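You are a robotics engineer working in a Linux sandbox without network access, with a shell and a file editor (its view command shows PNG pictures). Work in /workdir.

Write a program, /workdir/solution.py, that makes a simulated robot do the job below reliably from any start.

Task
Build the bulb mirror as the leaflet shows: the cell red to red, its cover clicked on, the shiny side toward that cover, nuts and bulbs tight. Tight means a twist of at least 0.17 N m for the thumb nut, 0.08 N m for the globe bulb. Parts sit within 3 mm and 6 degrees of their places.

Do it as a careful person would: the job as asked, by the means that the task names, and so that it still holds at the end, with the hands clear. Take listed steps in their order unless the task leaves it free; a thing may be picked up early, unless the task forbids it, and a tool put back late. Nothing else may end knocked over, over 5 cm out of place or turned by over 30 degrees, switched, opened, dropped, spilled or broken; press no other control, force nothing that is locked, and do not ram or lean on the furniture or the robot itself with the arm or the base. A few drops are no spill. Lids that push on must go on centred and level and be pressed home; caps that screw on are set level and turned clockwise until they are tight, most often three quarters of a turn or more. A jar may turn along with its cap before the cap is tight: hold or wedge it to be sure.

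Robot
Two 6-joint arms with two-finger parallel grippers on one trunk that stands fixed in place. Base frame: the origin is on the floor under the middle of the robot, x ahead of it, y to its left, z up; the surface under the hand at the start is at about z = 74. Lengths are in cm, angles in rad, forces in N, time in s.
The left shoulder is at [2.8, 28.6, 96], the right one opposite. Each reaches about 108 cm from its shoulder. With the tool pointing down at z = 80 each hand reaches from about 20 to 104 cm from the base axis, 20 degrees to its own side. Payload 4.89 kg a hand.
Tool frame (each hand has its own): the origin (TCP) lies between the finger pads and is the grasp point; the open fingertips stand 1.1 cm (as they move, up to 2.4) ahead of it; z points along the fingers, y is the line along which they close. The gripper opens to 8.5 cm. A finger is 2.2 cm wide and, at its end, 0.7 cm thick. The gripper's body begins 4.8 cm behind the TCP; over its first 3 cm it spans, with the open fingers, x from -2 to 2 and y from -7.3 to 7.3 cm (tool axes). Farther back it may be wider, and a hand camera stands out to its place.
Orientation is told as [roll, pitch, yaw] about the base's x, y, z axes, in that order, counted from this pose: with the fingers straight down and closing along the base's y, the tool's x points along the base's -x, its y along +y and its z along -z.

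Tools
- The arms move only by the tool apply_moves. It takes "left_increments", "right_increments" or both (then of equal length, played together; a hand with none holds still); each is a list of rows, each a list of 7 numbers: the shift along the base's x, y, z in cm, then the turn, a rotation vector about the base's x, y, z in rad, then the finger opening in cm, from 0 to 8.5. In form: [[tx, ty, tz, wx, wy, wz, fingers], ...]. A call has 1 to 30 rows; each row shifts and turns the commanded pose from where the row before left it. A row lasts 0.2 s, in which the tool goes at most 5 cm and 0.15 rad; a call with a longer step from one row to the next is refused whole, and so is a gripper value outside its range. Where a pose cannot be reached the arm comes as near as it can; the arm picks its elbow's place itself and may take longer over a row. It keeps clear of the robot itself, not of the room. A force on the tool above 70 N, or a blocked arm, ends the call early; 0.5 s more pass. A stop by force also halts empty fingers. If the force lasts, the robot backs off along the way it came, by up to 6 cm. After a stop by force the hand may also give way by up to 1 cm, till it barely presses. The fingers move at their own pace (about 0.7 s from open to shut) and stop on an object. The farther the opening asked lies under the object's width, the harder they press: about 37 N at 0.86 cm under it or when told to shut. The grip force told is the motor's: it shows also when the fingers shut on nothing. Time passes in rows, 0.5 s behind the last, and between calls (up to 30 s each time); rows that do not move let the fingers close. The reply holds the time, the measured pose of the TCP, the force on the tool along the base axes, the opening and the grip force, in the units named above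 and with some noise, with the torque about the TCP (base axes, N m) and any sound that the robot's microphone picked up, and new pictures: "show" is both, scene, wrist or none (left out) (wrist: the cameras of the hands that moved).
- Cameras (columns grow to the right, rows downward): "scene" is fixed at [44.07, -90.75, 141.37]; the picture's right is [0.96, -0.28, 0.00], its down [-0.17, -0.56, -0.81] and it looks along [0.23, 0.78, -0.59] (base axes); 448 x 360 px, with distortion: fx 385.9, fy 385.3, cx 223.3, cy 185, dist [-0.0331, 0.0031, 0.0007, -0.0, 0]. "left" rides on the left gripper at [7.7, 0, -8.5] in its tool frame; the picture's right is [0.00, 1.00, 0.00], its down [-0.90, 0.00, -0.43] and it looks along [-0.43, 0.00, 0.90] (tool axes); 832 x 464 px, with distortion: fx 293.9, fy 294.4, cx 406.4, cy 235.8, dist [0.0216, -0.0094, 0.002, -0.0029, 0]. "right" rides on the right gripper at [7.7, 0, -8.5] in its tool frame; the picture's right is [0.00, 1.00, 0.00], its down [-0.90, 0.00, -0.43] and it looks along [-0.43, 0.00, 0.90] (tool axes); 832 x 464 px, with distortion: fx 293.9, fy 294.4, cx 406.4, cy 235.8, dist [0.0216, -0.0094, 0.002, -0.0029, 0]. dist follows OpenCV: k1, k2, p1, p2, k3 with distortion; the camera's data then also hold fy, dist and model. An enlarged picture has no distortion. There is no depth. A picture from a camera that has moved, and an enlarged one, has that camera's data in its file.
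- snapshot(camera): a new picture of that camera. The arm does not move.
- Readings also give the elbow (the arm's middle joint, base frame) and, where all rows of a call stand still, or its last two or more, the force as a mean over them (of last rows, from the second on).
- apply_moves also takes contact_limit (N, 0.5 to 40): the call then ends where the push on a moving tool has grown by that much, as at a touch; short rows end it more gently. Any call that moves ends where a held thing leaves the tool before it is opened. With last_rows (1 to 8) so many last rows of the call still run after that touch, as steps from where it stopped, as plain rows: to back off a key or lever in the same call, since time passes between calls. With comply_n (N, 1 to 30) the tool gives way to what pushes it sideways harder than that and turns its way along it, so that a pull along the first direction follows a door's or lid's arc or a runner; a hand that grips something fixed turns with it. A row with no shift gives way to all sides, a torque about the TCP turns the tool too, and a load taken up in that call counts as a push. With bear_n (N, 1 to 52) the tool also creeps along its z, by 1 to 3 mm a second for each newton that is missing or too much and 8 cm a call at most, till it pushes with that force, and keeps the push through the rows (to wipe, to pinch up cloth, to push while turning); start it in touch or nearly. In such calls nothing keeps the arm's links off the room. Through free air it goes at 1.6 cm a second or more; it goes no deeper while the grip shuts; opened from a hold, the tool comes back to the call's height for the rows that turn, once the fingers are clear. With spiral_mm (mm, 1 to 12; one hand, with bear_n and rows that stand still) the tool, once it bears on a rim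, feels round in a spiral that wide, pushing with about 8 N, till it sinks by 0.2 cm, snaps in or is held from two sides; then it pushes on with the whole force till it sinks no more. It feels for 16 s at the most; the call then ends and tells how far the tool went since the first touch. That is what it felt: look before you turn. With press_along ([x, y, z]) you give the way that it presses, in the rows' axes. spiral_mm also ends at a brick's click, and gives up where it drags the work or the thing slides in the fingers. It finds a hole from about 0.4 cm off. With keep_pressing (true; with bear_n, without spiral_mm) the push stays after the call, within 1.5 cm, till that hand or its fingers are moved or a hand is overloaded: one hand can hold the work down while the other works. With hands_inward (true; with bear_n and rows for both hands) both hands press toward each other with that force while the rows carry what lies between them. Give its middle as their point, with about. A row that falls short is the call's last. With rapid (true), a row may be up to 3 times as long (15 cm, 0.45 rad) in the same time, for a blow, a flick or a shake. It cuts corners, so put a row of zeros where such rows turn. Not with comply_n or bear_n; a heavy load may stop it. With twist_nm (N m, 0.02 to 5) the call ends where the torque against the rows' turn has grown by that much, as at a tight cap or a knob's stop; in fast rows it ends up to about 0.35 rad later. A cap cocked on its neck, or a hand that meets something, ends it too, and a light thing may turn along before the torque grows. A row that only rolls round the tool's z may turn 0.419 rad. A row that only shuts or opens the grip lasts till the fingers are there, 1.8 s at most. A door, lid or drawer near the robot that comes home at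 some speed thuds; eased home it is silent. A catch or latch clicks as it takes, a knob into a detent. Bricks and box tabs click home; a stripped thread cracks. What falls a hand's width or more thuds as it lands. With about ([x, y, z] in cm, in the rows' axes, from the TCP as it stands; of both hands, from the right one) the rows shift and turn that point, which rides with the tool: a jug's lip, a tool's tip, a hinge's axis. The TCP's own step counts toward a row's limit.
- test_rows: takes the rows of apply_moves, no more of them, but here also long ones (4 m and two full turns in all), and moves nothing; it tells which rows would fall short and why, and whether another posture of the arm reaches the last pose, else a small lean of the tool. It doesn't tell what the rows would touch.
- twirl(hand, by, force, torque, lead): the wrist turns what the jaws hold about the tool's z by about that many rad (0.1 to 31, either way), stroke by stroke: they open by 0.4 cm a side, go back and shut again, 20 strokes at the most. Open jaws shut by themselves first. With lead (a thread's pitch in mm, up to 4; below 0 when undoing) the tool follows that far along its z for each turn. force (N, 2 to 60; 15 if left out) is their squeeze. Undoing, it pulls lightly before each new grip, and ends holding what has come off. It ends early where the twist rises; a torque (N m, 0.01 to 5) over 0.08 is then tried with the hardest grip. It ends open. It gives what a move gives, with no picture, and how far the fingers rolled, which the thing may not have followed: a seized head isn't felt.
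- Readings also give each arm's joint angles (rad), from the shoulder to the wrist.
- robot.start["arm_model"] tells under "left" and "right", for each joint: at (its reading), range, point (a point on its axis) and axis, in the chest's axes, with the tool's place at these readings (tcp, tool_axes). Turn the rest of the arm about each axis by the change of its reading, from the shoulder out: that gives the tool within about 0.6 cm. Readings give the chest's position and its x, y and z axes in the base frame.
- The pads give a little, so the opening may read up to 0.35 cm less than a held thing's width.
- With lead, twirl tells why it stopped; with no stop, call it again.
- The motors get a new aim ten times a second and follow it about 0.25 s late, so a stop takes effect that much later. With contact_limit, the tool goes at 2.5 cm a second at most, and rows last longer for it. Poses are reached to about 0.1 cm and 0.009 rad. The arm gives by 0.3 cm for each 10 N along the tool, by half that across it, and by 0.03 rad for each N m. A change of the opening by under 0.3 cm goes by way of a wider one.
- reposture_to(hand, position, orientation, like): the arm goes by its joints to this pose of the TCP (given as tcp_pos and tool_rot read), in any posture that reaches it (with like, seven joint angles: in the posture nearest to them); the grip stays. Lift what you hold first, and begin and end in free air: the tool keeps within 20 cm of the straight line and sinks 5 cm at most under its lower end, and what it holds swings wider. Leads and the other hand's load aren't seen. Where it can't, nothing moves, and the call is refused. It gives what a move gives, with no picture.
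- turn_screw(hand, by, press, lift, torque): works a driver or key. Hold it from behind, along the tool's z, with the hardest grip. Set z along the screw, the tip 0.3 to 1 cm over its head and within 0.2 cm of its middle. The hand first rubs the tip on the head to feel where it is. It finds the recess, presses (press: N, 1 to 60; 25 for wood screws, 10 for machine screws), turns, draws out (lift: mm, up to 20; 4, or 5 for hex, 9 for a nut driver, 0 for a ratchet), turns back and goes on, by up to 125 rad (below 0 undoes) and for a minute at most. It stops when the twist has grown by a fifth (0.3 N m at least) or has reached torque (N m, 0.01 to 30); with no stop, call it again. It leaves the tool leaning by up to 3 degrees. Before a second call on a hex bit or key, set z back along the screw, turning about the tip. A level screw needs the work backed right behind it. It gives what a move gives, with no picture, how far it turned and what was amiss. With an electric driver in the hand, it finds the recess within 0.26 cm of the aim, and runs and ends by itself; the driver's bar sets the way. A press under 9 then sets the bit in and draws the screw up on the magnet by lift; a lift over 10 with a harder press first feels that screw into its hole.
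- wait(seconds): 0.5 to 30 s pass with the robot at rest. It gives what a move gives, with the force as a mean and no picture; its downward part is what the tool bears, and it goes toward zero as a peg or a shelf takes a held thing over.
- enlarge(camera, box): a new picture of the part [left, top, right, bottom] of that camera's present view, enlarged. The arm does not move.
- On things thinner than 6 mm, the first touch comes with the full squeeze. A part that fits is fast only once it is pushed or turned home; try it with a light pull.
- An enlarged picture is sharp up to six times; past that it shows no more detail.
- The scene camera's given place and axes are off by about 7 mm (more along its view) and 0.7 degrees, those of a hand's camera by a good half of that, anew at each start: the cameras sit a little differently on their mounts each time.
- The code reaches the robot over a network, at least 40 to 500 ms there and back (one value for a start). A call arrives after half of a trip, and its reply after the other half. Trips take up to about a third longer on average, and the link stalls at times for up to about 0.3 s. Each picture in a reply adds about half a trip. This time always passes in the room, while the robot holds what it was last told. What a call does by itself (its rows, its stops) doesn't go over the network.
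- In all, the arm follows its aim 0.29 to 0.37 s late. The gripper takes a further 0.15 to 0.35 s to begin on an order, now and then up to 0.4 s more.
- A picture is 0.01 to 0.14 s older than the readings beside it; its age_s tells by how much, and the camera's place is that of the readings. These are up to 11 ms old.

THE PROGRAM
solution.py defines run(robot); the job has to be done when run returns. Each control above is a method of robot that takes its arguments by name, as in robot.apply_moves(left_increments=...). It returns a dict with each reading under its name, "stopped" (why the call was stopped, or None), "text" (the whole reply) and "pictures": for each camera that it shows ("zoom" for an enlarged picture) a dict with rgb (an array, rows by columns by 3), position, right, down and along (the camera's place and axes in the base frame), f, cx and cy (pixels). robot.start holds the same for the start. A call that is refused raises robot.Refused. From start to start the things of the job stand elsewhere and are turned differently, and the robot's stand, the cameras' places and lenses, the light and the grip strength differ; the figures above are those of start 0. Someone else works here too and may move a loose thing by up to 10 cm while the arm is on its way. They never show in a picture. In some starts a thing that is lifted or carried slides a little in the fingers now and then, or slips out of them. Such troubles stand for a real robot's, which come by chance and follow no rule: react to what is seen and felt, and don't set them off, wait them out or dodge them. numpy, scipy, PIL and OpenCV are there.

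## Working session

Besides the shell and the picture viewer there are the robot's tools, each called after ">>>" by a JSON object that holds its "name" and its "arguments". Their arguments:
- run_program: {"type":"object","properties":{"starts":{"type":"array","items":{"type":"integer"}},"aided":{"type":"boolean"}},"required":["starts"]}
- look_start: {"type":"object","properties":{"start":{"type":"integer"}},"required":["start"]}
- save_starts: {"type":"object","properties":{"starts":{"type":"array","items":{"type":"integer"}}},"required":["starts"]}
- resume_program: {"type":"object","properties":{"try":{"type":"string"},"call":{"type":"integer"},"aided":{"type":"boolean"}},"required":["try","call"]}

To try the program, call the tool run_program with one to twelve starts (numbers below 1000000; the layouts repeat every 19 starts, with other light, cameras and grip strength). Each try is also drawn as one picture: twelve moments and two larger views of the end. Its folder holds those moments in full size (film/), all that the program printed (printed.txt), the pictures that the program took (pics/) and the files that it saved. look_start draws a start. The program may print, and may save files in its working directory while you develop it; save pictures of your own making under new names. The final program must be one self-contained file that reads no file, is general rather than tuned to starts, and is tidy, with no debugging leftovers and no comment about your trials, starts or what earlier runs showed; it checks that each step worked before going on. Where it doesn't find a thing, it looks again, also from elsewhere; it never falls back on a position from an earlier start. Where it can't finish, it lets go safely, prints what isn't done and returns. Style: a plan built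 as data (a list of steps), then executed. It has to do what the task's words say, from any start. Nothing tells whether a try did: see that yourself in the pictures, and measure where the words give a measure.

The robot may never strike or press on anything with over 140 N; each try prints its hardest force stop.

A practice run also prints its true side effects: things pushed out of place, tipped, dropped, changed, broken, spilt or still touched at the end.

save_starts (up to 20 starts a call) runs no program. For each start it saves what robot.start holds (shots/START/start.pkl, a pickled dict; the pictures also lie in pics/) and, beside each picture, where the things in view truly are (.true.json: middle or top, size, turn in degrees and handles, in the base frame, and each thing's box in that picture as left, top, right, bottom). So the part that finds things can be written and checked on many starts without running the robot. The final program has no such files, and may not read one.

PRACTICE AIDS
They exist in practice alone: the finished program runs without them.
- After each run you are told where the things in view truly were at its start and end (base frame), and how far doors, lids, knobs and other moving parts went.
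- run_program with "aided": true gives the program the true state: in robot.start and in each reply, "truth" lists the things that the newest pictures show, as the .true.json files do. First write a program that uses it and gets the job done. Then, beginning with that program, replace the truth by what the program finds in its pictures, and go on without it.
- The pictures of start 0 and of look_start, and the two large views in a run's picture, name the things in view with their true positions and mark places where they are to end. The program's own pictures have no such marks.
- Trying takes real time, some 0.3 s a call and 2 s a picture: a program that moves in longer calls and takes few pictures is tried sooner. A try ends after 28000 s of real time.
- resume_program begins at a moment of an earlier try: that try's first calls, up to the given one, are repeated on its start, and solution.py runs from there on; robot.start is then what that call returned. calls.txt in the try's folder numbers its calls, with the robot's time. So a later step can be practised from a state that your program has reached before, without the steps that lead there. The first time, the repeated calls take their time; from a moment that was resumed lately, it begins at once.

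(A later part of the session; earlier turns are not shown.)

>>> {"name": "run_program", "arguments": {"starts": [7,13,20], "aided": true}}

```text
start 7: the program ran to its end; ended at 1006 s after 271 calls; force stops 0; side effects: none; picture: runs/024_start7/film.png
truly, at the start (base frame, cm): mirror foot middle [61.3, 14.1, 82.2], turned -58.0 degrees; grooved post middle [71.0, 49.8, 80.0], turned -173.0 degrees; grooved post middle [72.8, 35.9, 80.0], turned -173.0 degrees; mirror panel middle [79.2, 43.8, 79.9], turned -83.0 degrees; light bar middle [73.8, 57.6, 75.6], turned 180.0 degrees; battery cell middle [61.9, -10.0, 75.4], turned -90.0 degrees; battery cover middle [52.7, -11.3, 75.2], turned 65.0 degrees; thumb nut middle [81.6, 13.5, 74.6], turned 56.0 degrees; thumb nut middle [61.2, -26.6, 75.2], turned -149.0 degrees; globe bulb middle [94.0, -18.1, 76.2], turned 3.0 degrees; globe bulb middle [79.2, 7.7, 76.2], turned -61.0 degrees; globe bulb middle [76.0, -31.1, 76.2], turned -2.0 degrees; bulb tray middle [68.5, -16.0, 75.0], turned -90.0 degrees; frame tray middle [70.1, 42.6, 75.7], turned -83.0 degrees
truly, at the end (base frame, cm): mirror foot middle [61.3, 14.1, 82.2], turned -58.0 degrees; grooved post middle [71.0, 49.8, 80.0], turned -173.0 degrees; grooved post middle [72.8, 35.9, 80.0], turned -173.0 degrees; mirror panel middle [79.2, 43.8, 79.9], turned -83.0 degrees; light bar middle [73.8, 57.6, 75.6], turned 180.0 degrees; battery cell middle [61.9, -10.0, 75.4], turned -90.0 degrees; battery cover middle [52.7, -11.3, 75.2], turned 65.0 degrees; thumb nut middle [68.4, 6.7, 90.2], turned 76.0 degrees; thumb nut middle [61.2, -26.7, 75.2], turned -145.0 degrees; globe bulb middle [94.0, -18.1, 76.2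], turned 3.0 degrees; globe bulb middle [79.2, 7.7, 76.2], turned -61.0 degrees; globe bulb middle [76.0, -31.1, 76.2], turned -2.0 degrees; frame tray middle [70.1, 42.6, 75.7], turned -83.0 degrees
[206] At the first nut: there is no free way for the right hand.
[211] At the first nut: there is no free way for the right hand.
[222] At the first nut: the nut is not in the fingers any more.
[222] The nut is looked for anew.
[231] One view is left out: there is no free way for the right hand.
[234] One view is left out: there is no free way for the left hand.
IN at [68.37  6.78 90.22] yaw -12.8 tilt 0.6 TRUE d[ 0.03 -0.08 -0.02] yaw 76.0 tilt 0
calls 271 robot 1006s real 1673s cpu 485s built 1

start 13: the program ran to its end; ended at 590 s after 208 calls; force stops 0; side effects: none; picture: runs/024_start13/film.png
truly, at the start (base frame, cm): mirror foot middle [65.3, 11.1, 82.2], turned 86.0 degrees; grooved post middle [60.7, 49.1, 80.0], turned -174.0 degrees; grooved post middle [62.0, 35.2, 80.0], turned -174.0 degrees; mirror panel middle [68.7, 42.8, 79.9], turned -84.0 degrees; light bar middle [52.2, 20.0, 76.1], turned -100.0 degrees; battery cell middle [52.1, -9.4, 75.4], turned -88.0 degrees; battery cover middle [54.8, -37.3, 75.2], turned 169.0 degrees; thumb nut middle [49.7, 0.9, 74.6], turned -9.0 degrees; thumb nut middle [80.9, -29.4, 74.6], turned -132.0 degrees; globe bulb middle [43.3, -23.9, 76.2], turned -171.0 degrees; globe bulb middle [52.3, -17.4, 76.7], turned 84.0 degrees; globe bulb middle [47.7, -6.6, 75.8], turned -83.0 degrees; bulb tray middle [59.0, -15.1, 75.0], turned -88.0 degrees; frame tray middle [59.5, 42.0, 75.7], turned -84.0 degrees; mirror leaflet middle [85.8, 8.4, 87.3], turned -91.0 degrees
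truly, at the end (base frame, cm): mirror foot middle [65.4, 11.1, 82.2], turned 86.0 degrees; grooved post middle [60.7, 49.1, 80.0], turned -174.0 degrees; grooved post middle [62.0, 35.2, 80.0], turned -174.0 degrees; mirror panel middle [68.7, 42.8, 79.9], turned -84.0 degrees; light bar middle [52.2, 20.0, 76.1], turned -100.0 degrees; battery cell middle [52.1, -9.4, 75.4], turned -88.0 degrees; battery cover middle [54.8, -37.3, 75.2], turned 169.0 degrees; thumb nut middle [64.1, 21.2, 90.2], turned 58.0 degrees; thumb nut middle [80.9, -29.4, 74.6], turned -132.0 degrees; globe bulb middle [43.3, -23.9, 76.2], turned -171.0 degrees; globe bulb middle [52.3, -17.4, 76.7], turned 84.0 degrees; globe bulb middle [47.7, -6.6, 75.8], turned -83.0 degrees; frame tray middle [59.5, 42.0, 75.7], turned -84.0 degrees; bulb tray middle [59.0, -15.1, 75.0], turned -88.0 degrees
IN at [64.16 21.22 90.18] yaw 41.2 tilt 0.4 TRUE d[-0.06 -0.02  0.02] yaw 58.0 tilt 0
calls 208 robot 590s real 1035s cpu 263s built 1

start 20: the program ran to its end; ended at 629 s after 219 calls; force stops 0; side effects: none; picture: runs/024_start20/film.png
truly, at the start (base frame, cm): mirror foot middle [64.8, 2.1, 82.2], turned -154.0 degrees; grooved post middle [71.8, 34.3, 80.0], turned -177.0 degrees; grooved post middle [72.5, 20.3, 80.0], turned -177.0 degrees; mirror panel middle [79.5, 27.6, 79.9], turned -87.0 degrees; light bar middle [59.8, 27.1, 76.7], turned -63.0 degrees; battery cell middle [63.2, -18.2, 75.4], turned -85.0 degrees; battery cover middle [52.6, -22.0, 75.2], turned 111.0 degrees; thumb nut middle [53.6, -36.5, 74.6], turned -124.0 degrees; thumb nut middle [60.4, -26.6, 75.1], turned -99.0 degrees; globe bulb middle [59.7, -36.4, 77.1], turned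 -20.0 degrees; globe bulb middle [75.2, -13.6, 76.7], turned -4.0 degrees; globe bulb middle [81.6, 0.1, 76.2], turned -92.0 degrees; frame tray middle [70.3, 27.2, 75.7], turned -87.0 degrees; bulb tray middle [70.3, -23.6, 75.0], turned -85.0 degrees; mirror leaflet middle [95.8, -2.2, 87.3], turned -87.0 degrees
truly, at the end (base frame, cm): mirror foot middle [64.8, 2.1, 82.2], turned -154.0 degrees; grooved post middle [71.8, 34.3, 80.0], turned -177.0 degrees; grooved post middle [72.5, 20.3, 80.0], turned -177.0 degrees; mirror panel middle [79.5, 27.6, 79.9], turned -87.0 degrees; light bar middle [59.8, 27.1, 76.7], turned -63.0 degrees; battery cell middle [63.2, -18.2, 75.4], turned -85.0 degrees; battery cover middle [52.6, -22.0, 75.2], turned 111.0 degrees; thumb nut middle [53.6, -36.5, 74.6], turned -124.0 degrees; thumb nut middle [56.7, -4.1, 90.2], turned -66.0 degrees; globe bulb middle [59.7, -36.4, 77.1], turned -20.0 degrees; globe bulb middle [75.2, -13.6, 76.7], turned -4.0 degrees; globe bulb middle [81.6, 0.1, 76.2], turned -92.0 degrees; frame tray middle [70.3, 27.2, 75.7], turned -87.0 degrees; bulb tray middle [70.3, -23.6, 75.0], turned -85.0 degrees
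IN at [56.72 -4.11 90.23] yaw 41.0 tilt 0.7 TRUE d[-0.02  0.01 -0.03] yaw -66.0 tilt 0
calls 219 robot 629s real 1093s cpu 276s built 1
```

```bash
cd /workdir; cat dev/lg.sh; for s in 7 13 20; do echo == $s; grep -nE "UPSET|grasp|take_hold|Trouble|set_down|no free|not in the" runs/024_start$s/log.txt | cut -c1-220 | head -40; done
```

```text
#!/bin/bash
# lg.sh RUN from to [regex] : compact log lines
sed -n "$2,$3p" /workdir/runs/$1/log.txt | grep -E "${4:-.}" | sed -e "s/{'contact_limit': \([0-9.]*\)}/CL\1/" -e 's/ j-\?[0-9.]* / /' -e 's/stopped in row \([0-9]*\) ([a-z ]*): the force on the tool changed.*; the comm[a-z ]*/STOP\1 /' -e 's/, /,/g' | cut -c1-${5:-190}
== 7
165:51 t175 l 19r  [81.53, 13.36, 82.65] e0.16/0.005 F[-0.6, -0.1, 0.0] M[0.0, 0.0, -0.01] w3.91/0.0 j0.457 take_hold>travel>follow  
166:52 l enlarge [336, 199, 475, 278] take_hold>look
167:  FIT94 nut 2v e0.97(117) c0.91 moved 0.02/1.3 at [81.56 13.48 74.68] yaw -0.0 tilt 0.7 TRUE d[ 0.04  0.02 -0.08] yaw 56.0 tilt 0 take_hold>refine>fit
168:  FIT95 nut 2v e0.97(117) c0.91 moved 0.02/1.3 at [81.56 13.48 74.68] yaw -0.0 tilt 0.7 TRUE d[ 0.04  0.02 -0.08] yaw 56.0 tilt 0 take_hold>refine>fit
169:53 t178 l 2r  [81.61, 13.59, 81.31] e0.10/0.004 F[1.1, 0.0, -0.7] M[0.06, 0.01, 0.01] w3.91/0.1 j0.452 take_hold  
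170:54 t181 l 11r {'contact_limit': 6} [81.63, 13.35, 76.83] e0.15/0.004 F[0.2, -0.5, 0.1] M[-0.02, 0.0, 0.0] w3.91/0.1 j0.454 take_hold  
171:55 t183 l 3r  [81.63, 13.36, 76.83] e0.02/0.004 F[0.0, 0.1, 0.2] M[-0.01, 0.02, -0.01] w2.38/38.8 j0.454 take_hold>pinch>grip  
175:59 l enlarge [333, 250, 472, 346] set_down>measure_load>look
177:61 r enlarge [338, 167, 477, 244] set_down>measure_load>look
178:62 t204 l 1r  [71.96, 20.94, 81.1] e0.01/0.003 F[0.2, 0.6, -0.6] M[0.0, 0.01, 0.01] w2.38/38.6 j0.115 set_down>measure_load  
180:63 t206 l 2r  [71.99, 21.06, 80.08] e0.09/0.003 F[-0.6, 1.0, -0.1] M[-0.01, 0.0, -0.04] w2.38/38.7 j0.113 set_down>align  
181:64 t208 l 5r {'contact_limit': 4} [72.03, 21.07, 78.17] e0.14/0.003 F[0.1, 0.0, -1.1] M[0.0, -0.02, 0.0] w2.38/39.1 j0.113 set_down  
183:65 t212 l 22r {'contact_limit': 2.5} [71.93, 21.04, 76.85] e1.13/0.003 F[0.0, -0.5, 0.1] M[0.03, 0.0, 0.03] w2.38/39.0 j0.115 set_down STOP 14 the force on the tool c 
186:67 t216 l 5r  [72.04, 21.06, 78.38] e0.11/0.000 F[-0.5, -0.1, 0.8] M[0.04, 0.0, -0.02] w3.21/0.1 j0.113 set_down>release  
187:68 t218 l 4r  [72.07, 21.02, 82.73] e0.15/0.000 F[0.2, 0.0, 0.4] M[0.04, -0.02, 0.02] w3.21/0.1 j0.115 set_down>release  
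223:72 t243 l 28r  [71.95, 21.06, 82.6] e0.17/0.003 F[0.0, -0.3, 0.3] M[-0.02, 0.0, -0.01] w3.94/0.0 j0.11 take_hold>travel>follow  
224:73 l enlarge [335, 197, 474, 276] take_hold>look
225:  FIT129 nut 2v e0.94(114) c0.91 moved 0.10/0.5 at [71.95 21.05 74.67] yaw -14.9 tilt 0.4 TRUE d[ 0.05 -0.05 -0.07] yaw 45.0 tilt 0 take_hold>refine>fit
226:  FIT130 nut 2v e0.92(114) c0.91 moved 0.10/0.4 at [71.95 21.05 74.67] yaw -14.9 tilt 0.2 TRUE d[ 0.05 -0.05 -0.07] yaw 45.0 tilt 0 take_hold>refine>fit
227:74 t245 l 2r  [71.93, 21.05, 81.27] e0.06/0.006 F[0.9, -0.1, 0.0] M[-0.01, 0.01, 0.0] w3.94/0.1 j0.108 take_hold  
228:75 t248 l 10r {'contact_limit': 6} [72.02, 21.09, 76.71] e0.09/0.006 F[0.7, -0.1, -0.1] M[-0.02, 0.01, 0.02] w3.94/0.1 j0.108 take_hold  
229:76 t251 l 3r  [72.02, 21.09, 76.71] e0.02/0.006 F[-1.1, 0.3, -0.8] M[0.01, 0.02, 0.02] w2.42/39.2 j0.108 take_hold>pinch>grip  
233:80 l enlarge [333, 250, 472, 347] set_down>measure_load>look
234:81 r enlarge [337, 166, 476, 243] set_down>measure_load>look
235:82 t261 l 1r  [72.11, 20.9, 80.94] e0.05/0.002 F[-0.1, 0.1, -0.2] M[-0.01, 0.03, 0.0] w2.42/38.3 j0.115 set_down>measure_load  
237:83 t263 l 2r  [72.01, 20.94, 80.02] e0.05/0.002 F[-0.3, 0.6, -0.7] M[0.02, 0.0, 0.0] w2.42/38.8 j0.113 set_down>align  
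238:84 t265 l 5r {'contact_limit': 4} [71.98, 21.03, 78.18] e0.08/0.002 F[0.0, -0.6, 0.3] M[0.01, 0.01, 0.01] w2.42/38.5 j0.112 set_down  
240:85 t269 l 22r {'contact_limit': 2.5} [71.97, 21.1, 76.72] e1.04/0.002 F[0.8, -0.4, -0.3] M[0.0, 0.01, -0.01] w2.42/38.5 j0.112 set_down STOP 15 the force on the tool c 
243:87 t273 l 5r  [71.95, 21.11, 78.11] e0.11/0.000 F[0.0, -0.3, 0.1] M[0.03, 0.0, -0.01] w3.19/0.1 j0.112 set_down>release  
244:88 t275 l 4r  [71.87, 21.05, 82.7] e0.08/0.000 F[0.0, -0.7, -0.3] M[0.0, 0.02, -0.04] w3.19/0.0 j0.112 set_down>release  
278:92 t294 l 26r  [71.87, 21.1, 82.72] e0.07/0.007 F[0.2, -0.2, -0.2] M[0.02, -0.03, -0.02] w3.99/0.1 j0.37 take_hold>travel>follow  
279:93 l enlarge [336, 197, 474, 276] take_hold>look
280:  FIT162 nut 2v e0.93(116) c0.85 moved 0.11/0.7 at [71.95 21.13 74.64] yaw -0.0 tilt 0.3 TRUE d[ 0.05 -0.03 -0.04] yaw 45.0 tilt 0 take_hold>refine>fit
281:  FIT163 nut 2v e0.93(115) c0.85 moved 0.11/0.7 at [71.95 21.13 74.64] yaw -0.0 tilt 0.3 TRUE d[ 0.05 -0.03 -0.04] yaw 45.0 tilt 0 take_hold>refine>fit
282:94 t296 l 2r  [72.01, 21.13, 81.26] e0.05/0.004 F[-0.4, 0.5, 0.1] M[0.01, 0.0, -0.01] w3.99/0.0 j0.368 take_hold  
283:95 t300 l 11r {'contact_limit': 6} [71.97, 21.17, 76.7] e0.06/0.004 F[0.0, 0.1, 0.4] M[0.0, -0.03, 0.02] w3.99/0.0 j0.367 take_hold  
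284:96 t302 l 3r  [71.97, 21.18, 76.71] e0.02/0.004 F[0.6, -0.2, -0.7] M[0.01, 0.02, -0.01] w2.56/39.3 j0.367 take_hold>pinch>grip  
288:  UPSET at [71.99 20.92 74.94] yaw -15.1 tilt 0.3 TRUE d[ 0.01 -0.02  0.06] yaw 30.0 tilt 1
389:124 t411 l 25r  [71.82, 20.83, 82.79] e0.17/0.004 F[0.0, 0.2, 0.1] M[0.01, 0.03, -0.04] w3.94/0.1 j-0.414 take_hold>travel>follow  
390:125 l enlarge [337, 198, 476, 277] take_hold>look
== 13
166:53 t162 r 30r  [46.06, -6.33, 97.37] e0.34/0.003 F[0.4, -0.9, -0.5] M[0.0, 0.01, -0.03] w3.96/0.1 j-0.312 take_hold>travel>follow  
167:54 t166 r 17r  [45.29, 5.49, 79.58] e0.21/0.002 F[-0.6, 0.0, 0.0] M[0.01, -0.01, 0.0] w3.96/0.1 j-1.176 take_hold>travel>follow  
168:55 r enlarge [335, 201, 474, 279] take_hold>look
169:  FIT93 nut 2v e0.73(113) c0.97 moved 0.15/0.4 at [49.79  1.01 74.69] yaw 0.0 tilt 0.7 TRUE d[-0.09 -0.11 -0.09] yaw -9.0 tilt 0 take_hold>refine>fit
170:  FIT94 nut 2v e0.68(112) c0.97 moved 0.11/0.1 at [49.7   0.98 74.68] yaw 0.0 tilt 1.0 TRUE d[-0.   -0.08 -0.08] yaw -9.0 tilt 0 take_hold>refine>fit
171:56 t168 r 2r  [46.07, 4.76, 78.71] e0.11/0.003 F[0.7, 0.4, 0.7] M[0.01, 0.0, 0.04] w3.96/0.1 j-1.203 take_hold  
172:57 t171 r 10r {'contact_limit': 6} [49.0, 2.06, 76.6] e0.22/0.003 F[-0.2, 0.4, 0.1] M[0.02, 0.01, 0.02] w3.96/0.0 j-1.314 take_hold  
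173:58 t173 r 3r  [49.0, 2.06, 76.6] e0.04/0.003 F[0.5, 0.7, 0.8] M[0.0, -0.03, -0.02] w2.39/25.0 j-1.314 take_hold>pinch>grip  
178:  UPSET at [ 71.56 -38.91  76.9 ] yaw -101.1 tilt 110.0 TRUE d[ 0.04 -0.09 -0.  ] yaw -102.0 tilt 110
279:88 t278 r 30r  [69.26, -34.07, 93.79] e0.25/0.002 F[-0.2, 0.0, -0.5] M[0.04, -0.02, -0.01] w3.94/0.2 j-0.983 take_hold>travel>follow  
280:89 t283 r 23r  [66.4, -36.0, 80.53] e0.33/0.002 F[-0.2, 0.6, 0.1] M[0.01, 0.04, 0.01] w3.94/0.0 j-2.735 take_hold>travel>follow  
281:90 r enlarge [329, 187, 467, 264] take_hold>look
282:  FIT156 nut 3v e0.78(192) c0.95 moved 0.02/1.1 at [ 72.03 -39.11  75.17] yaw -121.6 tilt 89.7 TRUE d[-0.03  0.01  0.03] yaw -122.0 tilt 90 take_hold>refine>fit
283:  FIT157 nut 3v e0.79(192) c0.95 moved 0.02/1.1 at [ 72.03 -39.11  75.17] yaw -121.6 tilt 89.7 TRUE d[-0.03  0.01  0.03] yaw -122.0 tilt 90 take_hold>refine>fit
284:91 t285 r 2r  [67.61, -36.3, 79.38] e0.12/0.004 F[0.2, 0.1, 0.9] M[-0.01, 0.02, 0.03] w3.94/0.1 j-2.728 take_hold  
285:92 t288 r 10r {'contact_limit': 6} [70.58, -38.2, 76.4] e0.18/0.004 F[-0.3, -0.4, -0.7] M[0.0, 0.0, -0.03] w3.94/0.0 j-2.759 take_hold  
286:93 t290 r 3r  [70.58, -38.16, 76.41] e0.04/0.004 F[0.4, 0.2, 1.0] M[-0.02, -0.02, -0.03] w2.37/24.6 j-2.759 take_hold>pinch>grip  
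290:97 r enlarge [332, 242, 471, 319] set_down>measure_load>look
291:98 l enlarge [0, 44, 138, 122] set_down>measure_load>look
292:99 t305 r 1r  [70.78, -38.38, 80.45] e0.11/0.003 F[-1.2, 0.1, -0.5] M[-0.02, 0.0, 0.03] w2.37/24.7 j0.384 set_down>measure_load  
294:100 t306 r 2r  [71.07, -38.45, 79.52] e0.10/0.003 F[-0.6, 0.8, -0.1] M[0.02, -0.01, 0.03] w2.37/24.5 j0.382 set_down>align  
295:101 t308 r 5r {'contact_limit': 4} [71.04, -38.34, 77.57] e0.22/0.004 F[0.2, -0.1, 0.0] M[-0.02, -0.03, -0.05] w2.37/24.7 j0.384 set_down  
297:102 t311 r 22r {'contact_limit': 2.5} [70.92, -38.41, 76.53] e1.39/0.003 F[-0.2, 0.0, 0.3] M[0.03, -0.01, 0.04] w2.37/24.9 j0.382 set_down STOP 13 the force on the tool c 
300:104 t315 r 5r  [70.1, -38.0, 77.71] e0.09/0.000 F[0.2, -0.8, -0.1] M[0.0, -0.01, 0.02] w3.23/0.0 j0.389 set_down>release  
301:105 t316 r 4r  [67.74, -36.53, 81.04] e0.20/0.003 F[0.7, 0.0, -0.2] M[-0.01, 0.04, -0.01] w3.23/0.0 j0.414 set_down>release  
367:111 t341 r 30r  [71.62, -39.03, 82.85] e0.43/0.004 F[0.3, 0.3, 0.1] M[0.02, 0.0, -0.04] w3.95/0.0 j0.103 take_hold>travel>follow  
368:112 t342 r 1r  [71.63, -39.04, 82.87] e0.43/0.003 F[-0.2, 0.2, 0.2] M[0.0, 0.04, 0.04] w3.95/0.0 j0.103 take_hold>travel>follow  
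369:113 r enlarge [336, 191, 475, 270] take_hold>look
370:  FIT219 nut 3v e0.93(174) c0.97 moved 0.02/0.2 at [ 72.02 -39.02  74.62] yaw -0.0 tilt 0.3 TRUE d[-0.02  0.02 -0.02] yaw 15.0 tilt 0 take_hold>refine>fit
371:  FIT220 nut 3v e0.93(175) c0.93 moved 0.02/0.2 at [ 72.02 -39.02  74.62] yaw -0.0 tilt 0.4 TRUE d[-0.02  0.02 -0.02] yaw 15.0 tilt 0 take_hold>refine>fit
372:114 t344 r 2r  [72.1, -39.15, 81.16] e0.18/0.005 F[0.4, -0.1, 0.6] M[-0.01, 0.01, 0.0] w3.95/0.1 j0.103 take_hold  
373:115 t347 r 10r {'contact_limit': 6} [72.02, -39.05, 76.57] e0.16/0.005 F[-0.8, -0.5, 0.5] M[-0.01, 0.02, 0.0] w3.95/0.0 j0.103 take_hold  
374:116 t349 r 3r  [72.02, -39.05, 76.57] e0.03/0.005 F[0.3, 0.5, -0.5] M[-0.05, -0.04, 0.0] w2.57/24.6 j0.103 take_hold>pinch>grip  
378:120 r enlarge [332, 238, 471, 336] set_down>measure_load>look
380:122 l enlarge [332, 163, 470, 240] set_down>measure_load>look
381:123 t361 r 1r  [72.01, -38.99, 80.83] e0.01/0.002 F[0.1, 1.3, -1.1] M[0.03, -0.03, 0.04] w2.57/24.6 j0.101 set_down>measure_load  
383:124 t362 r 2r  [71.9, -38.97, 79.8] e0.09/0.004 F[0.4, -0.1, 0.6] M[-0.04, 0.0, -0.03] w2.57/24.7 j0.103 set_down>align  
384:125 t364 r 5r {'contact_limit': 4} [72.0, -38.98, 78.11] e0.11/0.004 F[-0.2, 0.3, -0.6] M[-0.03, 0.02, 0.01] w2.57/24.5 j0.103 set_down  
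386:126 t368 r 22r {'contact_limit': 2.5} [71.92, -38.98, 76.59] e1.02/0.004 F[-0.6, 0.1, 1.1] M[0.0, 0.05, -0.01] w2.57/24.9 j0.103 set_down STOP 15 the force on the tool c 
389:128 t371 r 5r  [71.97, -38.98, 78.07] e0.02/0.000 F[0.1, 0.0, 0.9] M[-0.01, 0.02, 0.01] w3.29/0.0 j0.101 set_down>release  
== 20
165:51 t155 r 25r  [60.31, -26.73, 83.07] e0.13/0.004 F[0.1, 0.0, 0.8] M[-0.01, 0.0, -0.02] w3.91/0.0 j0.031 take_hold>travel>follow  
166:52 r enlarge [335, 192, 474, 271] take_hold>look
167:  FIT94 nut 2v e0.91(115) c0.97 moved 0.06/0.6 at [ 60.36 -26.61  75.13] yaw 0.0 tilt 0.8 TRUE d[ 0.04  0.01 -0.03] yaw -99.0 tilt 0 take_hold>refine>fit
168:  FIT95 nut 2v e0.91(115) c0.97 moved 0.06/0.6 at [ 60.36 -26.61  75.13] yaw 0.0 tilt 0.8 TRUE d[ 0.04  0.01 -0.03] yaw -99.0 tilt 0 take_hold>refine>fit
169:53 t157 r 2r  [60.33, -26.73, 81.66] e0.11/0.004 F[0.2, 0.3, -0.3] M[0.02, -0.01, -0.02] w3.91/0.0 j0.031 take_hold  
170:54 t159 r 10r {'contact_limit': 6} [60.33, -26.72, 77.22] e0.09/0.004 F[0.2, -0.5, -0.2] M[-0.05, 0.0, -0.05] w3.91/0.1 j0.031 take_hold  
171:55 t161 r 3r  [60.33, -26.71, 77.25] e0.03/0.004 F[-0.9, 1.0, 1.1] M[0.02, 0.05, 0.0] w2.42/31.1 j0.031 take_hold>pinch>grip  
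175:59 r enlarge [335, 241, 474, 339] set_down>measure_load>look
177:61 l enlarge [331, 162, 469, 239] set_down>measure_load>look
178:62 t183 r 1r  [67.86, -48.05, 81.09] e0.01/0.004 F[0.0, -0.3, 0.4] M[0.0, 0.01, 0.0] w2.42/30.5 j-0.052 set_down>measure_load  
180:63 t185 r 3r  [67.96, -47.87, 79.95] e0.14/0.004 F[0.6, 0.5, -0.1] M[0.0, 0.0, 0.0] w2.42/30.8 j-0.052 set_down>align  
181:64 t186 r 2r  [67.99, -48.02, 80.06] e0.06/0.004 F[-0.5, -0.6, -0.1] M[0.02, 0.01, 0.02] w2.42/30.8 j-0.054 set_down>align  
182:65 t188 r 5r {'contact_limit': 4} [68.01, -47.99, 78.21] e0.03/0.004 F[-0.8, 0.3, -0.5] M[-0.01, 0.03, -0.01] w2.42/30.6 j-0.054 set_down  
184:66 t191 r 22r {'contact_limit': 2.5} [68.03, -47.99, 76.77] e1.05/0.004 F[-0.6, 0.2, 1.2] M[-0.01, 0.03, 0.01] w2.42/31.0 j-0.054 set_down STOP 14 the force on the tool c 
187:68 t195 r 4r  [67.94, -47.96, 78.24] e0.07/0.000 F[0.2, 0.0, -0.6] M[0.0, 0.01, 0.0] w3.25/0.1 j-0.054 set_down>release  
188:69 t196 r 4r  [67.95, -47.97, 82.81] e0.10/0.000 F[0.1, -0.6, -0.2] M[0.02, 0.01, 0.01] w3.25/0.1 j-0.054 set_down>release  
224:74 t220 r 23r  [73.67, -44.47, 79.47] e0.21/0.002 F[-0.1, 0.4, -0.4] M[0.0, -0.03, 0.0] w3.93/0.1 j-0.309 take_hold>travel>follow  
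225:75 r enlarge [332, 202, 471, 280] take_hold>look
226:  FIT128 nut 2v e0.90(116) c0.97 moved 0.02/0.4 at [ 68.04 -48.02  74.61] yaw -15.0 tilt 0.6 TRUE d[-0.04  0.02 -0.01] yaw -104.0 tilt 0 take_hold>refine>fit
227:  FIT129 nut 2v e0.90(116) c0.97 moved 0.02/0.5 at [ 68.04 -48.02  74.61] yaw -15.0 tilt 0.5 TRUE d[-0.04  0.02 -0.01] yaw -104.0 tilt 0 take_hold>refine>fit
228:76 t222 r 2r  [72.67, -45.39, 78.73] e0.11/0.003 F[-0.2, -0.6, -0.3] M[0.01, 0.01, 0.02] w3.93/0.0 j-0.325 take_hold  
229:77 t225 r 11r {'contact_limit': 6} [69.22, -47.41, 76.49] e0.10/0.004 F[0.1, 0.2, 0.8] M[0.0, 0.01, 0.0] w3.93/0.0 j-0.344 take_hold  
230:78 t227 r 3r  [69.21, -47.39, 76.42] e0.06/0.004 F[-0.1, -0.1, 0.4] M[0.02, -0.03, 0.01] w2.38/31.2 j-0.344 take_hold>pinch>grip  
235:  UPSET at [ 67.53 -47.98  76.63] yaw -124.1 tilt 109.9 TRUE d[-0.03 -0.02 -0.03] yaw -86.0 tilt 110
337:108 t329 r 30r  [69.6, -47.75, 82.42] e0.31/0.008 F[0.0, -0.3, -0.6] M[-0.02, 0.0, 0.01] w3.98/0.1 j-0.031 take_hold>travel>follow  
338:109 t330 r 2r  [69.59, -47.74, 82.43] e0.30/0.008 F[-0.6, -0.2, 0.3] M[-0.02, -0.02, 0.0] w3.98/0.1 j-0.031 take_hold>travel>follow  
339:110 r enlarge [335, 195, 473, 274] take_hold>look
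340:  FIT191 nut 3v e0.93(172) c0.98 moved 0.01/0.3 at [ 69.71 -47.89  74.58] yaw -0.0 tilt 0.3 TRUE d[-0.01 -0.01  0.02] yaw -135.0 tilt 0 take_hold>refine>fit
341:  FIT192 nut 3v e0.93(172) c0.98 moved 0.01/0.3 at [ 69.71 -47.89  74.58] yaw -0.0 tilt 0.3 TRUE d[-0.01 -0.01  0.02] yaw -135.0 tilt 0 take_hold>refine>fit
342:111 t332 r 2r  [69.76, -47.97, 81.27] e0.13/0.008 F[0.1, 0.2, -0.5] M[-0.02, -0.01, 0.0] w3.98/0.0 j-0.035 take_hold  
343:112 t335 r 11r {'contact_limit': 6} [69.92, -47.85, 76.9] e0.29/0.008 F[-1.1, -0.3, -0.8] M[0.02, 0.01, 0.0] w3.98/0.0 j-0.031 take_hold  
344:113 t337 r 3r  [69.93, -47.85, 76.9] e0.06/0.002 F[-0.1, -0.1, 0.5] M[-0.03, -0.03, 0.01] w2.54/30.3 j-0.038 take_hold>pinch>grip  
348:117 r enlarge [335, 235, 473, 331] set_down>measure_load>look
350:119 l enlarge [331, 160, 470, 237] set_down>measure_load>look
351:120 t352 r 1r  [70.19, -48.12, 81.27] e0.03/0.006 F[0.2, -0.2, -1.0] M[-0.04, -0.01, -0.01] w2.54/30.8 j-0.042 set_down>measure_load  
353:121 t354 r 3r  [70.11, -48.02, 80.1] e0.08/0.007 F[0.4, -0.6, -0.5] M[0.0, -0.02, 0.0] w2.54/30.6 j-0.042 set_down>align  
354:122 t356 r 5r {'contact_limit': 4} [70.15, -47.97, 78.27] e0.06/0.007 F[0.0, -0.1, -1.1] M[0.02, 0.01, 0.0] w2.54/30.6 j-0.042 set_down  
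356:123 t359 r 22r {'contact_limit': 2.5} [70.21, -48.0, 76.9] e1.12/0.007 F[-0.4, -0.2, 0.5] M[0.0, 0.01, 0.01] w2.54/30.6 j-0.042 set_down STOP 14 the force on the tool c 
359:125 t362 r 4r  [70.21, -48.0, 78.43] e0.03/0.000 F[-0.6, 0.2, 0.0] M[0.01, -0.01, 0.0] w3.28/0.0 j-0.042 set_down>release  
360:126 t364 r 4r  [70.26, -47.95, 82.88] e0.10/0.000 F[0.6, -0.1, -0.3] M[0.02, 0.02, -0.02] w3.28/0.0 j-0.042 set_down>release  
```

```bash
cd /workdir; cat dev/dbg.py
```

```text
# ================================================================ development wrapper
import sys as _sys, pickle as _pickle, time as _time, traceback as _tb, os as _os, builtins as _bi
cv2.setNumThreads(1)
np.set_printoptions(precision=2, suppress=True, linewidth=250)
_D = type('D', (), dict(log=None, n=0, pic=0, dump=0, link=None, truth=[], b=None))
_KINDS = {k.name: k for k in list(globals().values()) if isinstance(k, Kind)}
_NAMES = {'foot': 'mirror foot', 'post': 'grooved post', 'cover': 'battery cover', 'cell': 'battery cell', 'bulb': 'globe bulb', 'nut': 'thumb nut', 'panel': 'mirror panel', 'leaflet': 'mirror leaflet'}
def _log(*a): _bi.print(*a, file=_D.log, flush=True)
def print(*a):
    _log('###', *a)
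    if not str(a[0]).startswith('Done'): _bi.print(f"[{_D.n}]", str(a[0])[:200])
def _where():
    return '>'.join([f.name for f in _tb.extract_stack() if not f.name.startswith(('_', '<')) and f.name not in ('run', 'perform', 'persist', 'play', 'call', 'prepare', 'put_in', 'mount', 'slide', 'rest', 'lower')][-3:])
class _P(_pickle.Pickler):
    def persistent_id(s, o):
        if isinstance(o, Kind): return ('kind', o.name)
        if isinstance(o, Hold): return ('hold', o.point, o.across, o.width, o.depths, o.cost, o.aside)
        if isinstance(o, Thing): return ('thing', id(o), o.kind.name, o.pose)
        if isinstance(o, View): return ('view', o.file, o.told, o.camera.correction, o.camera.table_tone, o.focal, o.centre, o.distortion, vars(o.robot), o.side)
        if isinstance(o, Solids): return ('solids', vars(o))
        if isinstance(o, Fit): return ('fit', vars(o))
def _dump(o):
    _D.dump += 1
    with open(f'dump/{_D.dump}.pkl', 'wb') as f: _P(f).dump(o)
    return _D.dump
_call = Link.call
def _lcall(s, control, **a):
    _D.n += 1
    r = _call(s, control, **a)
    if r.get('truth'): _D.truth = r['truth']['things'] if isinstance(r['truth'], dict) else r['truth']
    side = a.get('camera') or next((k.split('_')[0] for k in a if k.endswith('ments')), 'right')
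    if control in ('snapshot', 'enlarge'):
        _log(f"{_D.n} {side[0]} {control} {a.get('box', '')} {_where()}")
    else:
        g = lambda k: r[f'{side}_{k}']
        h = [h for h in s.hands if h.side == side][0]
        _log(f"{_D.n} t{r['time_s']:.0f} {side[0]} {len(a.get(side + '_increments', []))}r { {k: v for k, v in a.items() if not k.endswith('ments')} or ''} {g('tcp_pos')} e{gap(h.pose, h.aim)[0]:.2f}/{gap(h.pose, h.aim)[1]:.3f} F{g('force')} M{g('moment')} w{g('grip_width')}/{g('finger_force')} j{g('joint angles')[6]} {_where()} {'STOP' + str(r['stopped'])[14:17] + str(r['stopped']).split(':')[-1][:24] if r['stopped'] else ''} {r.get('heard') or ''}")
    return r
Link.call = _lcall
_vf = Hand.view_from
def _view_from(s, pose, picture=None, robot=None):
    v = _vf(s, pose, picture, robot); v.side = s.side; v.file = None
    if picture is not None:
        v.file = _os.path.abspath(f'dump/v{_D.n}.png'); cv2.imwrite(v.file, v.rgb[..., ::-1], [cv2.IMWRITE_PNG_COMPRESSION, 1])
    return v
Hand.view_from = _view_from
def _err(t):
    try: return _err2(t)
    except Exception as e: return repr(e)
def _err2(t):
    m = t.kind.model.solids; lo, hi = (m[:, 1:4] - m[:, 4:7]).min(0), (m[:, 1:4] + m[:, 4:7]).max(0); c = carry(t.pose, (lo + hi) / 2)
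    tr = min([u for u in _D.truth if u['name'] == _NAMES.get(t.kind.name, t.kind.name)], key=lambda u: norm(u['centre'] - c), default=None)
    o = f"at {c} yaw {np.degrees(np.arctan2(t.pose[1, 0], t.pose[0, 0])):.1f} tilt {np.degrees(angle_between(t.pose[:3, 2], EZ)):.1f}"
    return o + (f" TRUE d{tr['centre'] - c} yaw {tr['yaw']} tilt {tr['tilt']}" if tr else '')
_fit = fit
def fit(things, views, others, pivot, spread, reach=0.4, tries=1):
    r = _fit(things, views, others, pivot, spread, reach, tries); w = _where()
    if ('find_' not in w or 'find_load' in w) and not (w.endswith('best_reading>fit') and r.score < 1.15 and things[0].kind in (POST, BULB)):
        k = _dump(dict(things=things, views=views, others=others, pivot=pivot, spread=spread, reach=reach, tries=tries, result=r))
        t = moved(things, r.change)[0]
        _log(f"  FIT{k} {t.kind.name} {len(views)}v e{r.edges:.2f}({r.shown:.0f}) c{r.colour:.2f} moved {norm(t.middle - things[0].middle):.2f}/{np.degrees(norm(rotvec(r.change))):.1f} {_err(t)} {w}")
    return r
_cal = calibrate
def calibrate(foot, views, others, reaches):
    k = _dump(dict(things=[foot], views=views, others=others)); _cal(foot, views, others, reaches)
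    _log(f"  CAL{k}", _err(foot), [(h.camera.correction[:3, 3], rotvec(h.camera.correction) * 100) for h in _D.b.hands], np.array([np.divide(*edge_tally([foot], [v], others)) for v in views]))
_fp = Builder.find_parts
def _find_parts(s, atlas):
    k = _dump(dict(views=atlas.views, low=s.scene.low, high=s.scene.high, furniture=s.scene.furniture, built=s.scene.built, missing=s.missing)); t0 = _time.process_time(); _fp(s, atlas)
    _log(f"  SURVEY{k} {_time.process_time() - t0:.0f}s")
    for t in s.scene.things: _log('    ', t.kind.name, _err(t))
Builder.find_parts = _find_parts
_pg = plan_grasp
def plan_grasp(scene, hands, part, source, targets, rise):
    g = _pg(scene, hands, part, source, targets, rise)
    k = _dump(dict(things=scene.things, low=scene.low, high=scene.high, part=part, source=source, targets=targets, rise=rise))
    _log(f'  GRASP{k} {part.kind.name}', g and f'{g.hand.side} cost {g.cost:.2f} hold{part.kind.holds.index(g.hold)} open {g.opening:.1f} lean {lean(source @ g.tool):.2f}/{lean(g.target @ g.tool):.2f}')
    return g
plan_grasp.__name__ = '_pg'
_fi = Builder.feel_in
def _feel_in(s, hand, seat, nudges):
    _log(f'  IN {hand.load.kind.name}', _err(hand.load)); r = _fi(s, hand, seat, nudges); _log(f'  IN -> {r} rel', carry(inverse(s.scene.foot.pose), hand.load.pose[:3, 3]) - carry(inverse(s.scene.foot.pose), seat[:3, 3])); return r
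Builder.feel_in = _feel_in
_lo = Builder.lower
def _lower(s, hand, *a):
    r = _lo(s, hand, *a); _log('    part rel', carry(inverse(s.scene.foot.pose), hand.load.pose[:3, 3])); return r
Builder.lower = _lower
_bi_init = Builder.__init__
def _binit(s, robot): _bi_init(s, robot); _D.b = s
Builder.__init__ = _binit
if _os.path.exists('/workdir/dev/hook.py'): exec(open('/workdir/dev/hook.py').read())
_run = run
def run(robot):
    _D.log = open('log.txt', 'w'); _os.makedirs('dump', exist_ok=True); _pickle.dump(dict(robot.start), open('dump/start.pkl', 'wb')); t0 = _time.time()
    try: _run(robot)
    except Exception:
        _log(_tb.format_exc()); _bi.print(_tb.format_exc()[-400:])
    _bi.print(f"calls {_D.n} robot {_D.b.link.reading['time_s']:.0f}s real {_time.time() - t0:.0f}s cpu {_time.process_time():.0f}s built {len(_D.b.scene.built)}")
```

```bash
cd /workdir; for s in 7 13 20; do echo == $s; grep -nE "UPSET|GRASP|###" runs/024_start$s/log.txt | cut -c1-130 | tail -22; done
```

```text
== 7
222:  GRASP128 nut left cost 0.47 hold0 open 4.0 lean 0.01/0.00
288:  UPSET at [71.99 20.92 74.94] yaw -15.1 tilt 0.3 TRUE d[ 0.01 -0.02  0.06] yaw 30.0 tilt 1
387:  GRASP223 nut None
388:  GRASP224 nut left cost 1.08 hold0 open 4.0 lean 0.01/0.00
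477:  GRASP286 nut None
478:  GRASP287 nut left cost 1.37 hold0 open 4.0 lean 0.01/0.00
578:  UPSET at [74.   20.94 74.98] yaw 30.1 tilt 0.3 TRUE d[ 0.   -0.04  0.02] yaw 90.0 tilt 1
677:  GRASP411 nut right cost 1.25 hold0 open 4.0 lean 0.19/0.17
679:### At the first nut: there is no free way for the right hand.
742:  GRASP470 nut right cost 1.56 hold0 open 4.0 lean 0.19/0.17
744:### At the first nut: there is no free way for the right hand.
808:  GRASP529 nut right cost 0.56 hold0 open 4.0 lean 0.06/0.00
817:### At the first nut: the nut is not in the fingers any more.
818:### The nut is looked for anew.
828:### One view is left out: there is no free way for the right hand.
832:### One view is left out: there is no free way for the left hand.
916:  GRASP591 nut left cost 1.81 hold0 open 4.0 lean 0.01/0.00
953:### Done: the first nut.
954:### Done: the second nut.
955:### Done: the middle bulb.
956:### Done: the second bulb.
957:### Done: the third bulb.
== 13
93:### Done: the cell, red end to the red plate.
94:### Done: the cover.
95:### Done: the first post, groove inward.
96:### Done: the second post, groove inward.
97:### Done: the panel, shiny side to the cover.
98:### Done: the light bar.
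164:  GRASP92 nut right cost 4.34 hold1 open 4.0 lean 1.03/0.87
178:  UPSET at [ 71.56 -38.91  76.9 ] yaw -101.1 tilt 110.0 TRUE d[ 0.04 -0.09 -0.  ] yaw -102.0 tilt 110
277:  GRASP154 nut None
278:  GRASP155 nut right cost 2.83 hold0 open 4.0 lean 0.88/0.70
365:  GRASP217 nut None
366:  GRASP218 nut right cost 0.55 hold0 open 4.0 lean 0.01/0.00
467:  UPSET at [ 71.85 -39.13  74.92] yaw -0.1 tilt 0.0 TRUE d[-0.05  0.03  0.08] yaw 15.0 tilt 1
567:  GRASP341 nut right cost 1.42 hold0 open 4.0 lean 0.18/0.17
617:### Done: the first nut.
618:### Done: the second nut.
619:### Done: the middle bulb.
620:### Done: the second bulb.
621:### Done: the third bulb.
== 20
93:### Done: the cell, red end to the red plate.
94:### Done: the cover.
95:### Done: the first post, groove inward.
96:### Done: the second post, groove inward.
97:### Done: the panel, shiny side to the cover.
98:### Done: the light bar.
163:  GRASP92 nut None
164:  GRASP93 nut right cost 0.44 hold0 open 4.0 lean 0.01/0.00
222:  GRASP127 nut right cost 3.61 hold1 open 4.0 lean 1.05/0.87
235:  UPSET at [ 67.53 -47.98  76.63] yaw -124.1 tilt 109.9 TRUE d[-0.03 -0.02 -0.03] yaw -86.0 tilt 110
335:  GRASP189 nut None
336:  GRASP190 nut right cost 0.58 hold0 open 4.0 lean 0.00/0.00
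426:  GRASP252 nut None
427:  GRASP253 nut right cost 0.90 hold0 open 4.0 lean 0.01/0.00
527:  UPSET at [ 70.03 -47.88  74.89] yaw 29.7 tilt 0.2 TRUE d[-0.03 -0.02  0.01] yaw -105.0 tilt 1
626:  GRASP376 nut right cost 1.33 hold0 open 4.0 lean 0.01/0.00
663:### Done: the first nut.
664:### Done: the second nut.
665:### Done: the middle bulb.
666:### Done: the second bulb.
667:### Done: the third bulb.
```

```bash
cd /workdir; dev/lg.sh 024_start7 660 680 . 170; echo ...; dev/lg.sh 024_start7 735 745 . 170; echo ...;  dev/lg.sh 024_start7 806 836 . 170
```

```text
  FIT394 nut 2v e0.45(116) c0.97 moved 0.46/40.5 at [74.08 20.81 74.78] yaw -154.5 tilt 90.0 TRUE d[-0.08  0.09 -0.18] yaw 90.0 tilt 0 inspect>best_reading>fit
  FIT395 nut 2v e0.43(116) c0.97 moved 0.48/25.6 at [74.05 20.84 74.77] yaw -154.4 tilt 90.0 TRUE d[-0.05  0.06 -0.17] yaw 90.0 tilt 0 inspect>best_reading>fit
  FIT396 nut 2v e0.44(116) c0.97 moved 0.47/10.9 at [74.05 20.84 74.78] yaw -154.1 tilt 90.0 TRUE d[-0.05  0.06 -0.18] yaw 90.0 tilt 0 inspect>best_reading>fit
  FIT397 nut 2v e0.40(114) c0.97 moved 0.48/2.0 at [74.06 20.83 74.77] yaw -152.0 tilt 90.0 TRUE d[-0.06  0.07 -0.17] yaw 90.0 tilt 0 inspect>best_reading>fit
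  FIT398 nut 2v e0.43(114) c0.97 moved 0.48/17.0 at [74.06 20.84 74.77] yaw -152.0 tilt 90.0 TRUE d[-0.06  0.06 -0.17] yaw 90.0 tilt 0 inspect>best_reading>fit
  FIT399 nut 2v e0.41(115) c0.97 moved 0.48/32.3 at [74.06 20.84 74.77] yaw -152.3 tilt 90.0 TRUE d[-0.06  0.06 -0.17] yaw 90.0 tilt 0 inspect>best_reading>fit
  FIT400 nut 2v e0.43(114) c0.97 moved 0.48/45.5 at [74.06 20.84 74.76] yaw -150.5 tilt 90.0 TRUE d[-0.06  0.06 -0.16] yaw 90.0 tilt 0 inspect>best_reading>fit
  FIT401 nut 2v e0.40(157) c0.94 moved 0.77/21.1 at [74.37 20.81 74.5 ] yaw -68.9 tilt 90.0 TRUE d[-0.37  0.09  0.1 ] yaw 90.0 tilt 0 inspect>best_reading>fit
  FIT402 nut 2v e0.41(159) c0.94 moved 0.78/7.2 at [74.38 20.8  74.5 ] yaw -67.8 tilt 90.0 TRUE d[-0.38  0.1   0.1 ] yaw 90.0 tilt 0 inspect>best_reading>fit
  FIT403 nut 2v e0.41(159) c0.94 moved 0.78/6.6 at [74.38 20.81 74.5 ] yaw -66.6 tilt 90.0 TRUE d[-0.38  0.09  0.1 ] yaw 90.0 tilt 0 inspect>best_reading>fit
  FIT404 nut 2v e0.40(160) c0.94 moved 0.78/20.9 at [74.38 20.81 74.5 ] yaw -65.9 tilt 90.0 TRUE d[-0.38  0.09  0.1 ] yaw 90.0 tilt 0 inspect>best_reading>fit
  FIT405 nut 2v e0.34(163) c0.95 moved 0.62/25.5 at [74.35 21.05 74.65] yaw -55.5 tilt 90.0 TRUE d[-0.35 -0.15 -0.05] yaw 90.0 tilt 0 inspect>best_reading>fit
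  FIT406 nut 2v e0.29(201) c0.96 moved 0.58/23.2 at [73.98 21.22 74.68] yaw 8.2 tilt 90.0 TRUE d[ 0.02 -0.32 -0.08] yaw 90.0 tilt 0 inspect>best_reading>fit
  FIT407 nut 2v e0.97(117) c0.95 moved 0.07/1.2 at [74.01 20.92 74.66] yaw -0.0 tilt 0.7 TRUE d[-0.01 -0.02 -0.06] yaw 90.0 tilt 0 inspect>best_reading>fit
  FIT408 nut 2v e0.54(202) c0.96 moved 0.21/1.5 at [74.01 20.91 74.94] yaw -0.0 tilt 179.6 TRUE d[-0.01 -0.01 -0.34] yaw 90.0 tilt 0 inspect>best_reading>fit
  FIT409 nut 10v e0.96(183) c0.98 moved 0.01/0.8 at [74.01 20.92 74.65] yaw 0.0 tilt 0.8 TRUE d[-0.01 -0.02 -0.05] yaw 90.0 tilt 0 inspect>refine>fit
  FIT410 nut 10v e0.96(183) c0.98 moved 0.01/0.8 at [74.01 20.92 74.65] yaw 0.0 tilt 0.8 TRUE d[-0.01 -0.02 -0.05] yaw 90.0 tilt 0 inspect>refine>fit
  GRASP411 nut right cost 1.25 hold0 open 4.0 lean 0.19/0.17
206 t707 l 8r  [47.94,41.93,108.06] e0.11/0.005 F[0.3,0.1,-0.4] M[-0.01,0.0,-0.04] w8.51/0.0 park>leave>follow  
### At the first nut: there is no free way for the right hand.
207 t736 l 25r  [81.9,34.16,90.82] e0.24/0.002 F[0.0,0.3,0.2] M[0.03,0.02,0.0] w8.51/0.0 vantage>travel>follow  
...
  FIT463 nut 2v e0.34(159) c0.95 moved 0.70/36.5 at [74.35 20.81 74.57] yaw -81.5 tilt 90.0 TRUE d[-0.35  0.09  0.03] yaw 90.0 tilt 0 inspect>best_reading>fit
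  FIT464 nut 2v e0.33(193) c0.97 moved 0.50/8.4 at [74.24 21.33 74.84] yaw -21.6 tilt 90.0 TRUE d[-0.24 -0.43 -0.24] yaw 90.0 tilt 0 inspect>best_reading>fit
  FIT465 nut 2v e0.34(202) c0.96 moved 0.51/19.0 at [73.99 21.19 74.73] yaw 4.0 tilt 90.0 TRUE d[ 0.01 -0.29 -0.13] yaw 90.0 tilt 0 inspect>best_reading>fit
  FIT466 nut 2v e0.97(116) c0.95 moved 0.03/0.3 at [74.02 20.95 74.66] yaw 0.0 tilt 0.7 TRUE d[-0.02 -0.05 -0.06] yaw 90.0 tilt 0 inspect>best_reading>fit
  FIT467 nut 2v e0.57(201) c0.95 moved 0.16/0.5 at [74.02 20.95 74.95] yaw 0.0 tilt 179.3 TRUE d[-0.02 -0.05 -0.35] yaw 90.0 tilt 0 inspect>best_reading>fit
  FIT468 nut 4v e0.98(234) c0.98 moved 0.01/0.7 at [74.01 20.94 74.66] yaw 0.0 tilt 0.7 TRUE d[-0.01 -0.04 -0.06] yaw 90.0 tilt 0 inspect>refine>fit
  FIT469 nut 4v e0.98(234) c0.98 moved 0.01/0.7 at [74.01 20.94 74.66] yaw 0.0 tilt 0.7 TRUE d[-0.01 -0.04 -0.06] yaw 90.0 tilt 0 inspect>refine>fit
  GRASP470 nut right cost 1.56 hold0 open 4.0 lean 0.19/0.17
211 t779 l 10r  [48.02,42.04,107.99] e0.05/0.002 F[0.0,-0.1,-0.2] M[0.01,0.01,-0.01] w8.51/0.1 park>leave>follow  
### At the first nut: there is no free way for the right hand.
212 t802 r 14r  [57.09,-33.82,86.59] e0.22/0.008 F[0.1,0.1,0.0] M[0.02,0.04,0.02] w4.01/0.0 vantage>travel>follow  
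...
  FIT527 nut 10v e0.94(194) c0.86 moved 0.02/0.2 at [ 61.17 -26.61  75.19] yaw 0.1 tilt 3.6 TRUE d[0.03 0.01 0.01] yaw -149.0 tilt 3 inspect>refine>fit
  FIT528 nut 10v e0.94(194) c0.86 moved 0.01/0.1 at [ 61.17 -26.61  75.19] yaw 0.1 tilt 3.5 TRUE d[0.03 0.01 0.01] yaw -149.0 tilt 3 inspect>refine>fit
  GRASP529 nut right cost 0.56 hold0 open 4.0 lean 0.06/0.00
217 t825 r 17r  [61.37,-26.1,83.51] e0.18/0.011 F[-1.2,-1.3,0.2] M[-0.04,0.01,0.02] w3.93/0.1 take_hold>travel>follow  
218 r enlarge [337,193,476,270] fetch>take_hold>look
  FIT530 nut 3v e0.95(154) c0.68 moved 0.01/0.1 at [ 61.18 -26.6   75.19] yaw 0.1 tilt 3.6 TRUE d[ 0.02 -0.    0.01] yaw -149.0 tilt 3 take_hold>refine>fit
  FIT531 nut 3v e0.95(154) c0.68 moved 0.01/0.1 at [ 61.18 -26.6   75.19] yaw 0.1 tilt 3.6 TRUE d[ 0.02 -0.    0.01] yaw -149.0 tilt 3 take_hold>refine>fit
219 t828 r 2r  [61.24,-26.17,81.97] e0.03/0.007 F[-0.4,0.0,0.5] M[0.03,-0.01,0.01] w3.93/0.0 go>fetch>take_hold  
220 t831 r 10r CL6 [61.21,-26.28,77.35] e0.23/0.007 F[-0.3,-1.1,0.5] M[0.02,0.01,0.0] w3.93/0.1 go>fetch>take_hold  
221 t833 r 3r  [61.21,-26.28,77.36] e0.03/0.007 F[0.6,-1.0,0.2] M[-0.04,-0.01,-0.01] w2.56/38.5 take_hold>pinch>grip  
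222 t835 r 5r CL15 [61.17,-26.39,78.98] e0.15/0.007 F[-0.1,0.0,-0.4] M[0.02,-0.02,-0.01] w0.02/30.0 go>fetch>lift STOP 5  the held thing left the 
### At the first nut: the nut is not in the fingers any more.
### The nut is looked for anew.
223 t840 l 16r  [54.95,43.97,112.04] e0.07/0.005 F[-0.9,-0.3,-0.4] M[0.0,0.03,0.03] w8.51/0.2 overview>travel>follow  
224 l snapshot  survey>overview>glance
225 t843 r 3r  [61.17,-26.39,78.98] e0.00/0.000 F[-0.2,0.5,-0.1] M[0.02,0.01,0.01] w8.54/0.1 survey>overview>grip  
226 t850 r 30r  [54.89,-9.88,111.95] e0.17/0.004 F[-0.7,0.0,-1.2] M[0.01,-0.04,-0.01] w8.54/0.1 overview>travel>follow  
227 t852 r 2r  [54.9,-9.89,111.95] e0.16/0.004 F[-0.1,-0.7,0.9] M[-0.01,0.01,-0.01] w8.54/0.1 overview>travel>follow  
228 r snapshot  survey>overview>glance
229 t855 l 8r  [80.89,44.16,112.09] e0.21/0.004 F[0.0,-1.0,0.0] M[-0.04,0.0,0.01] w8.51/0.0 overview>travel>follow  
230 l snapshot  survey>overview>glance
231 t859 l 10r  [48.07,41.72,107.99] e0.29/0.003 F[0.6,-0.8,0.1] M[0.03,-0.02,0.03] w8.51/0.2 park>leave>follow  
### One view is left out: there is no free way for the right hand.
232 t863 r 12r  [80.92,-43.97,112.26] e0.27/0.005 F[0.3,-0.1,-0.3] M[0.03,0.04,0.0] w8.54/0.0 overview>travel>follow  
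233 r snapshot  survey>overview>glance
234 t866 r 10r  [48.09,-41.8,107.7] e0.37/0.003 F[-0.4,0.6,0.5] M[0.01,0.03,0.0] w8.54/0.0 park>leave>follow  
### One view is left out: there is no free way for the left hand.
235 t868 r 4r  [55.0,-44.28,112.2] e0.34/0.002 F[1.0,1.2,0.0] M[0.01,0.0,0.03] w8.54/0.0 overview>travel>follow  
236 r snapshot  survey>overview>glance
237 t872 l 10r  [55.17,10.25,111.66] e0.45/0.002 F[0.1,-0.7,-0.1] M[-0.02,0.02,0.01] w8.51/0.0 overview>travel>follow  
238 l snapshot  survey>overview>glance
```

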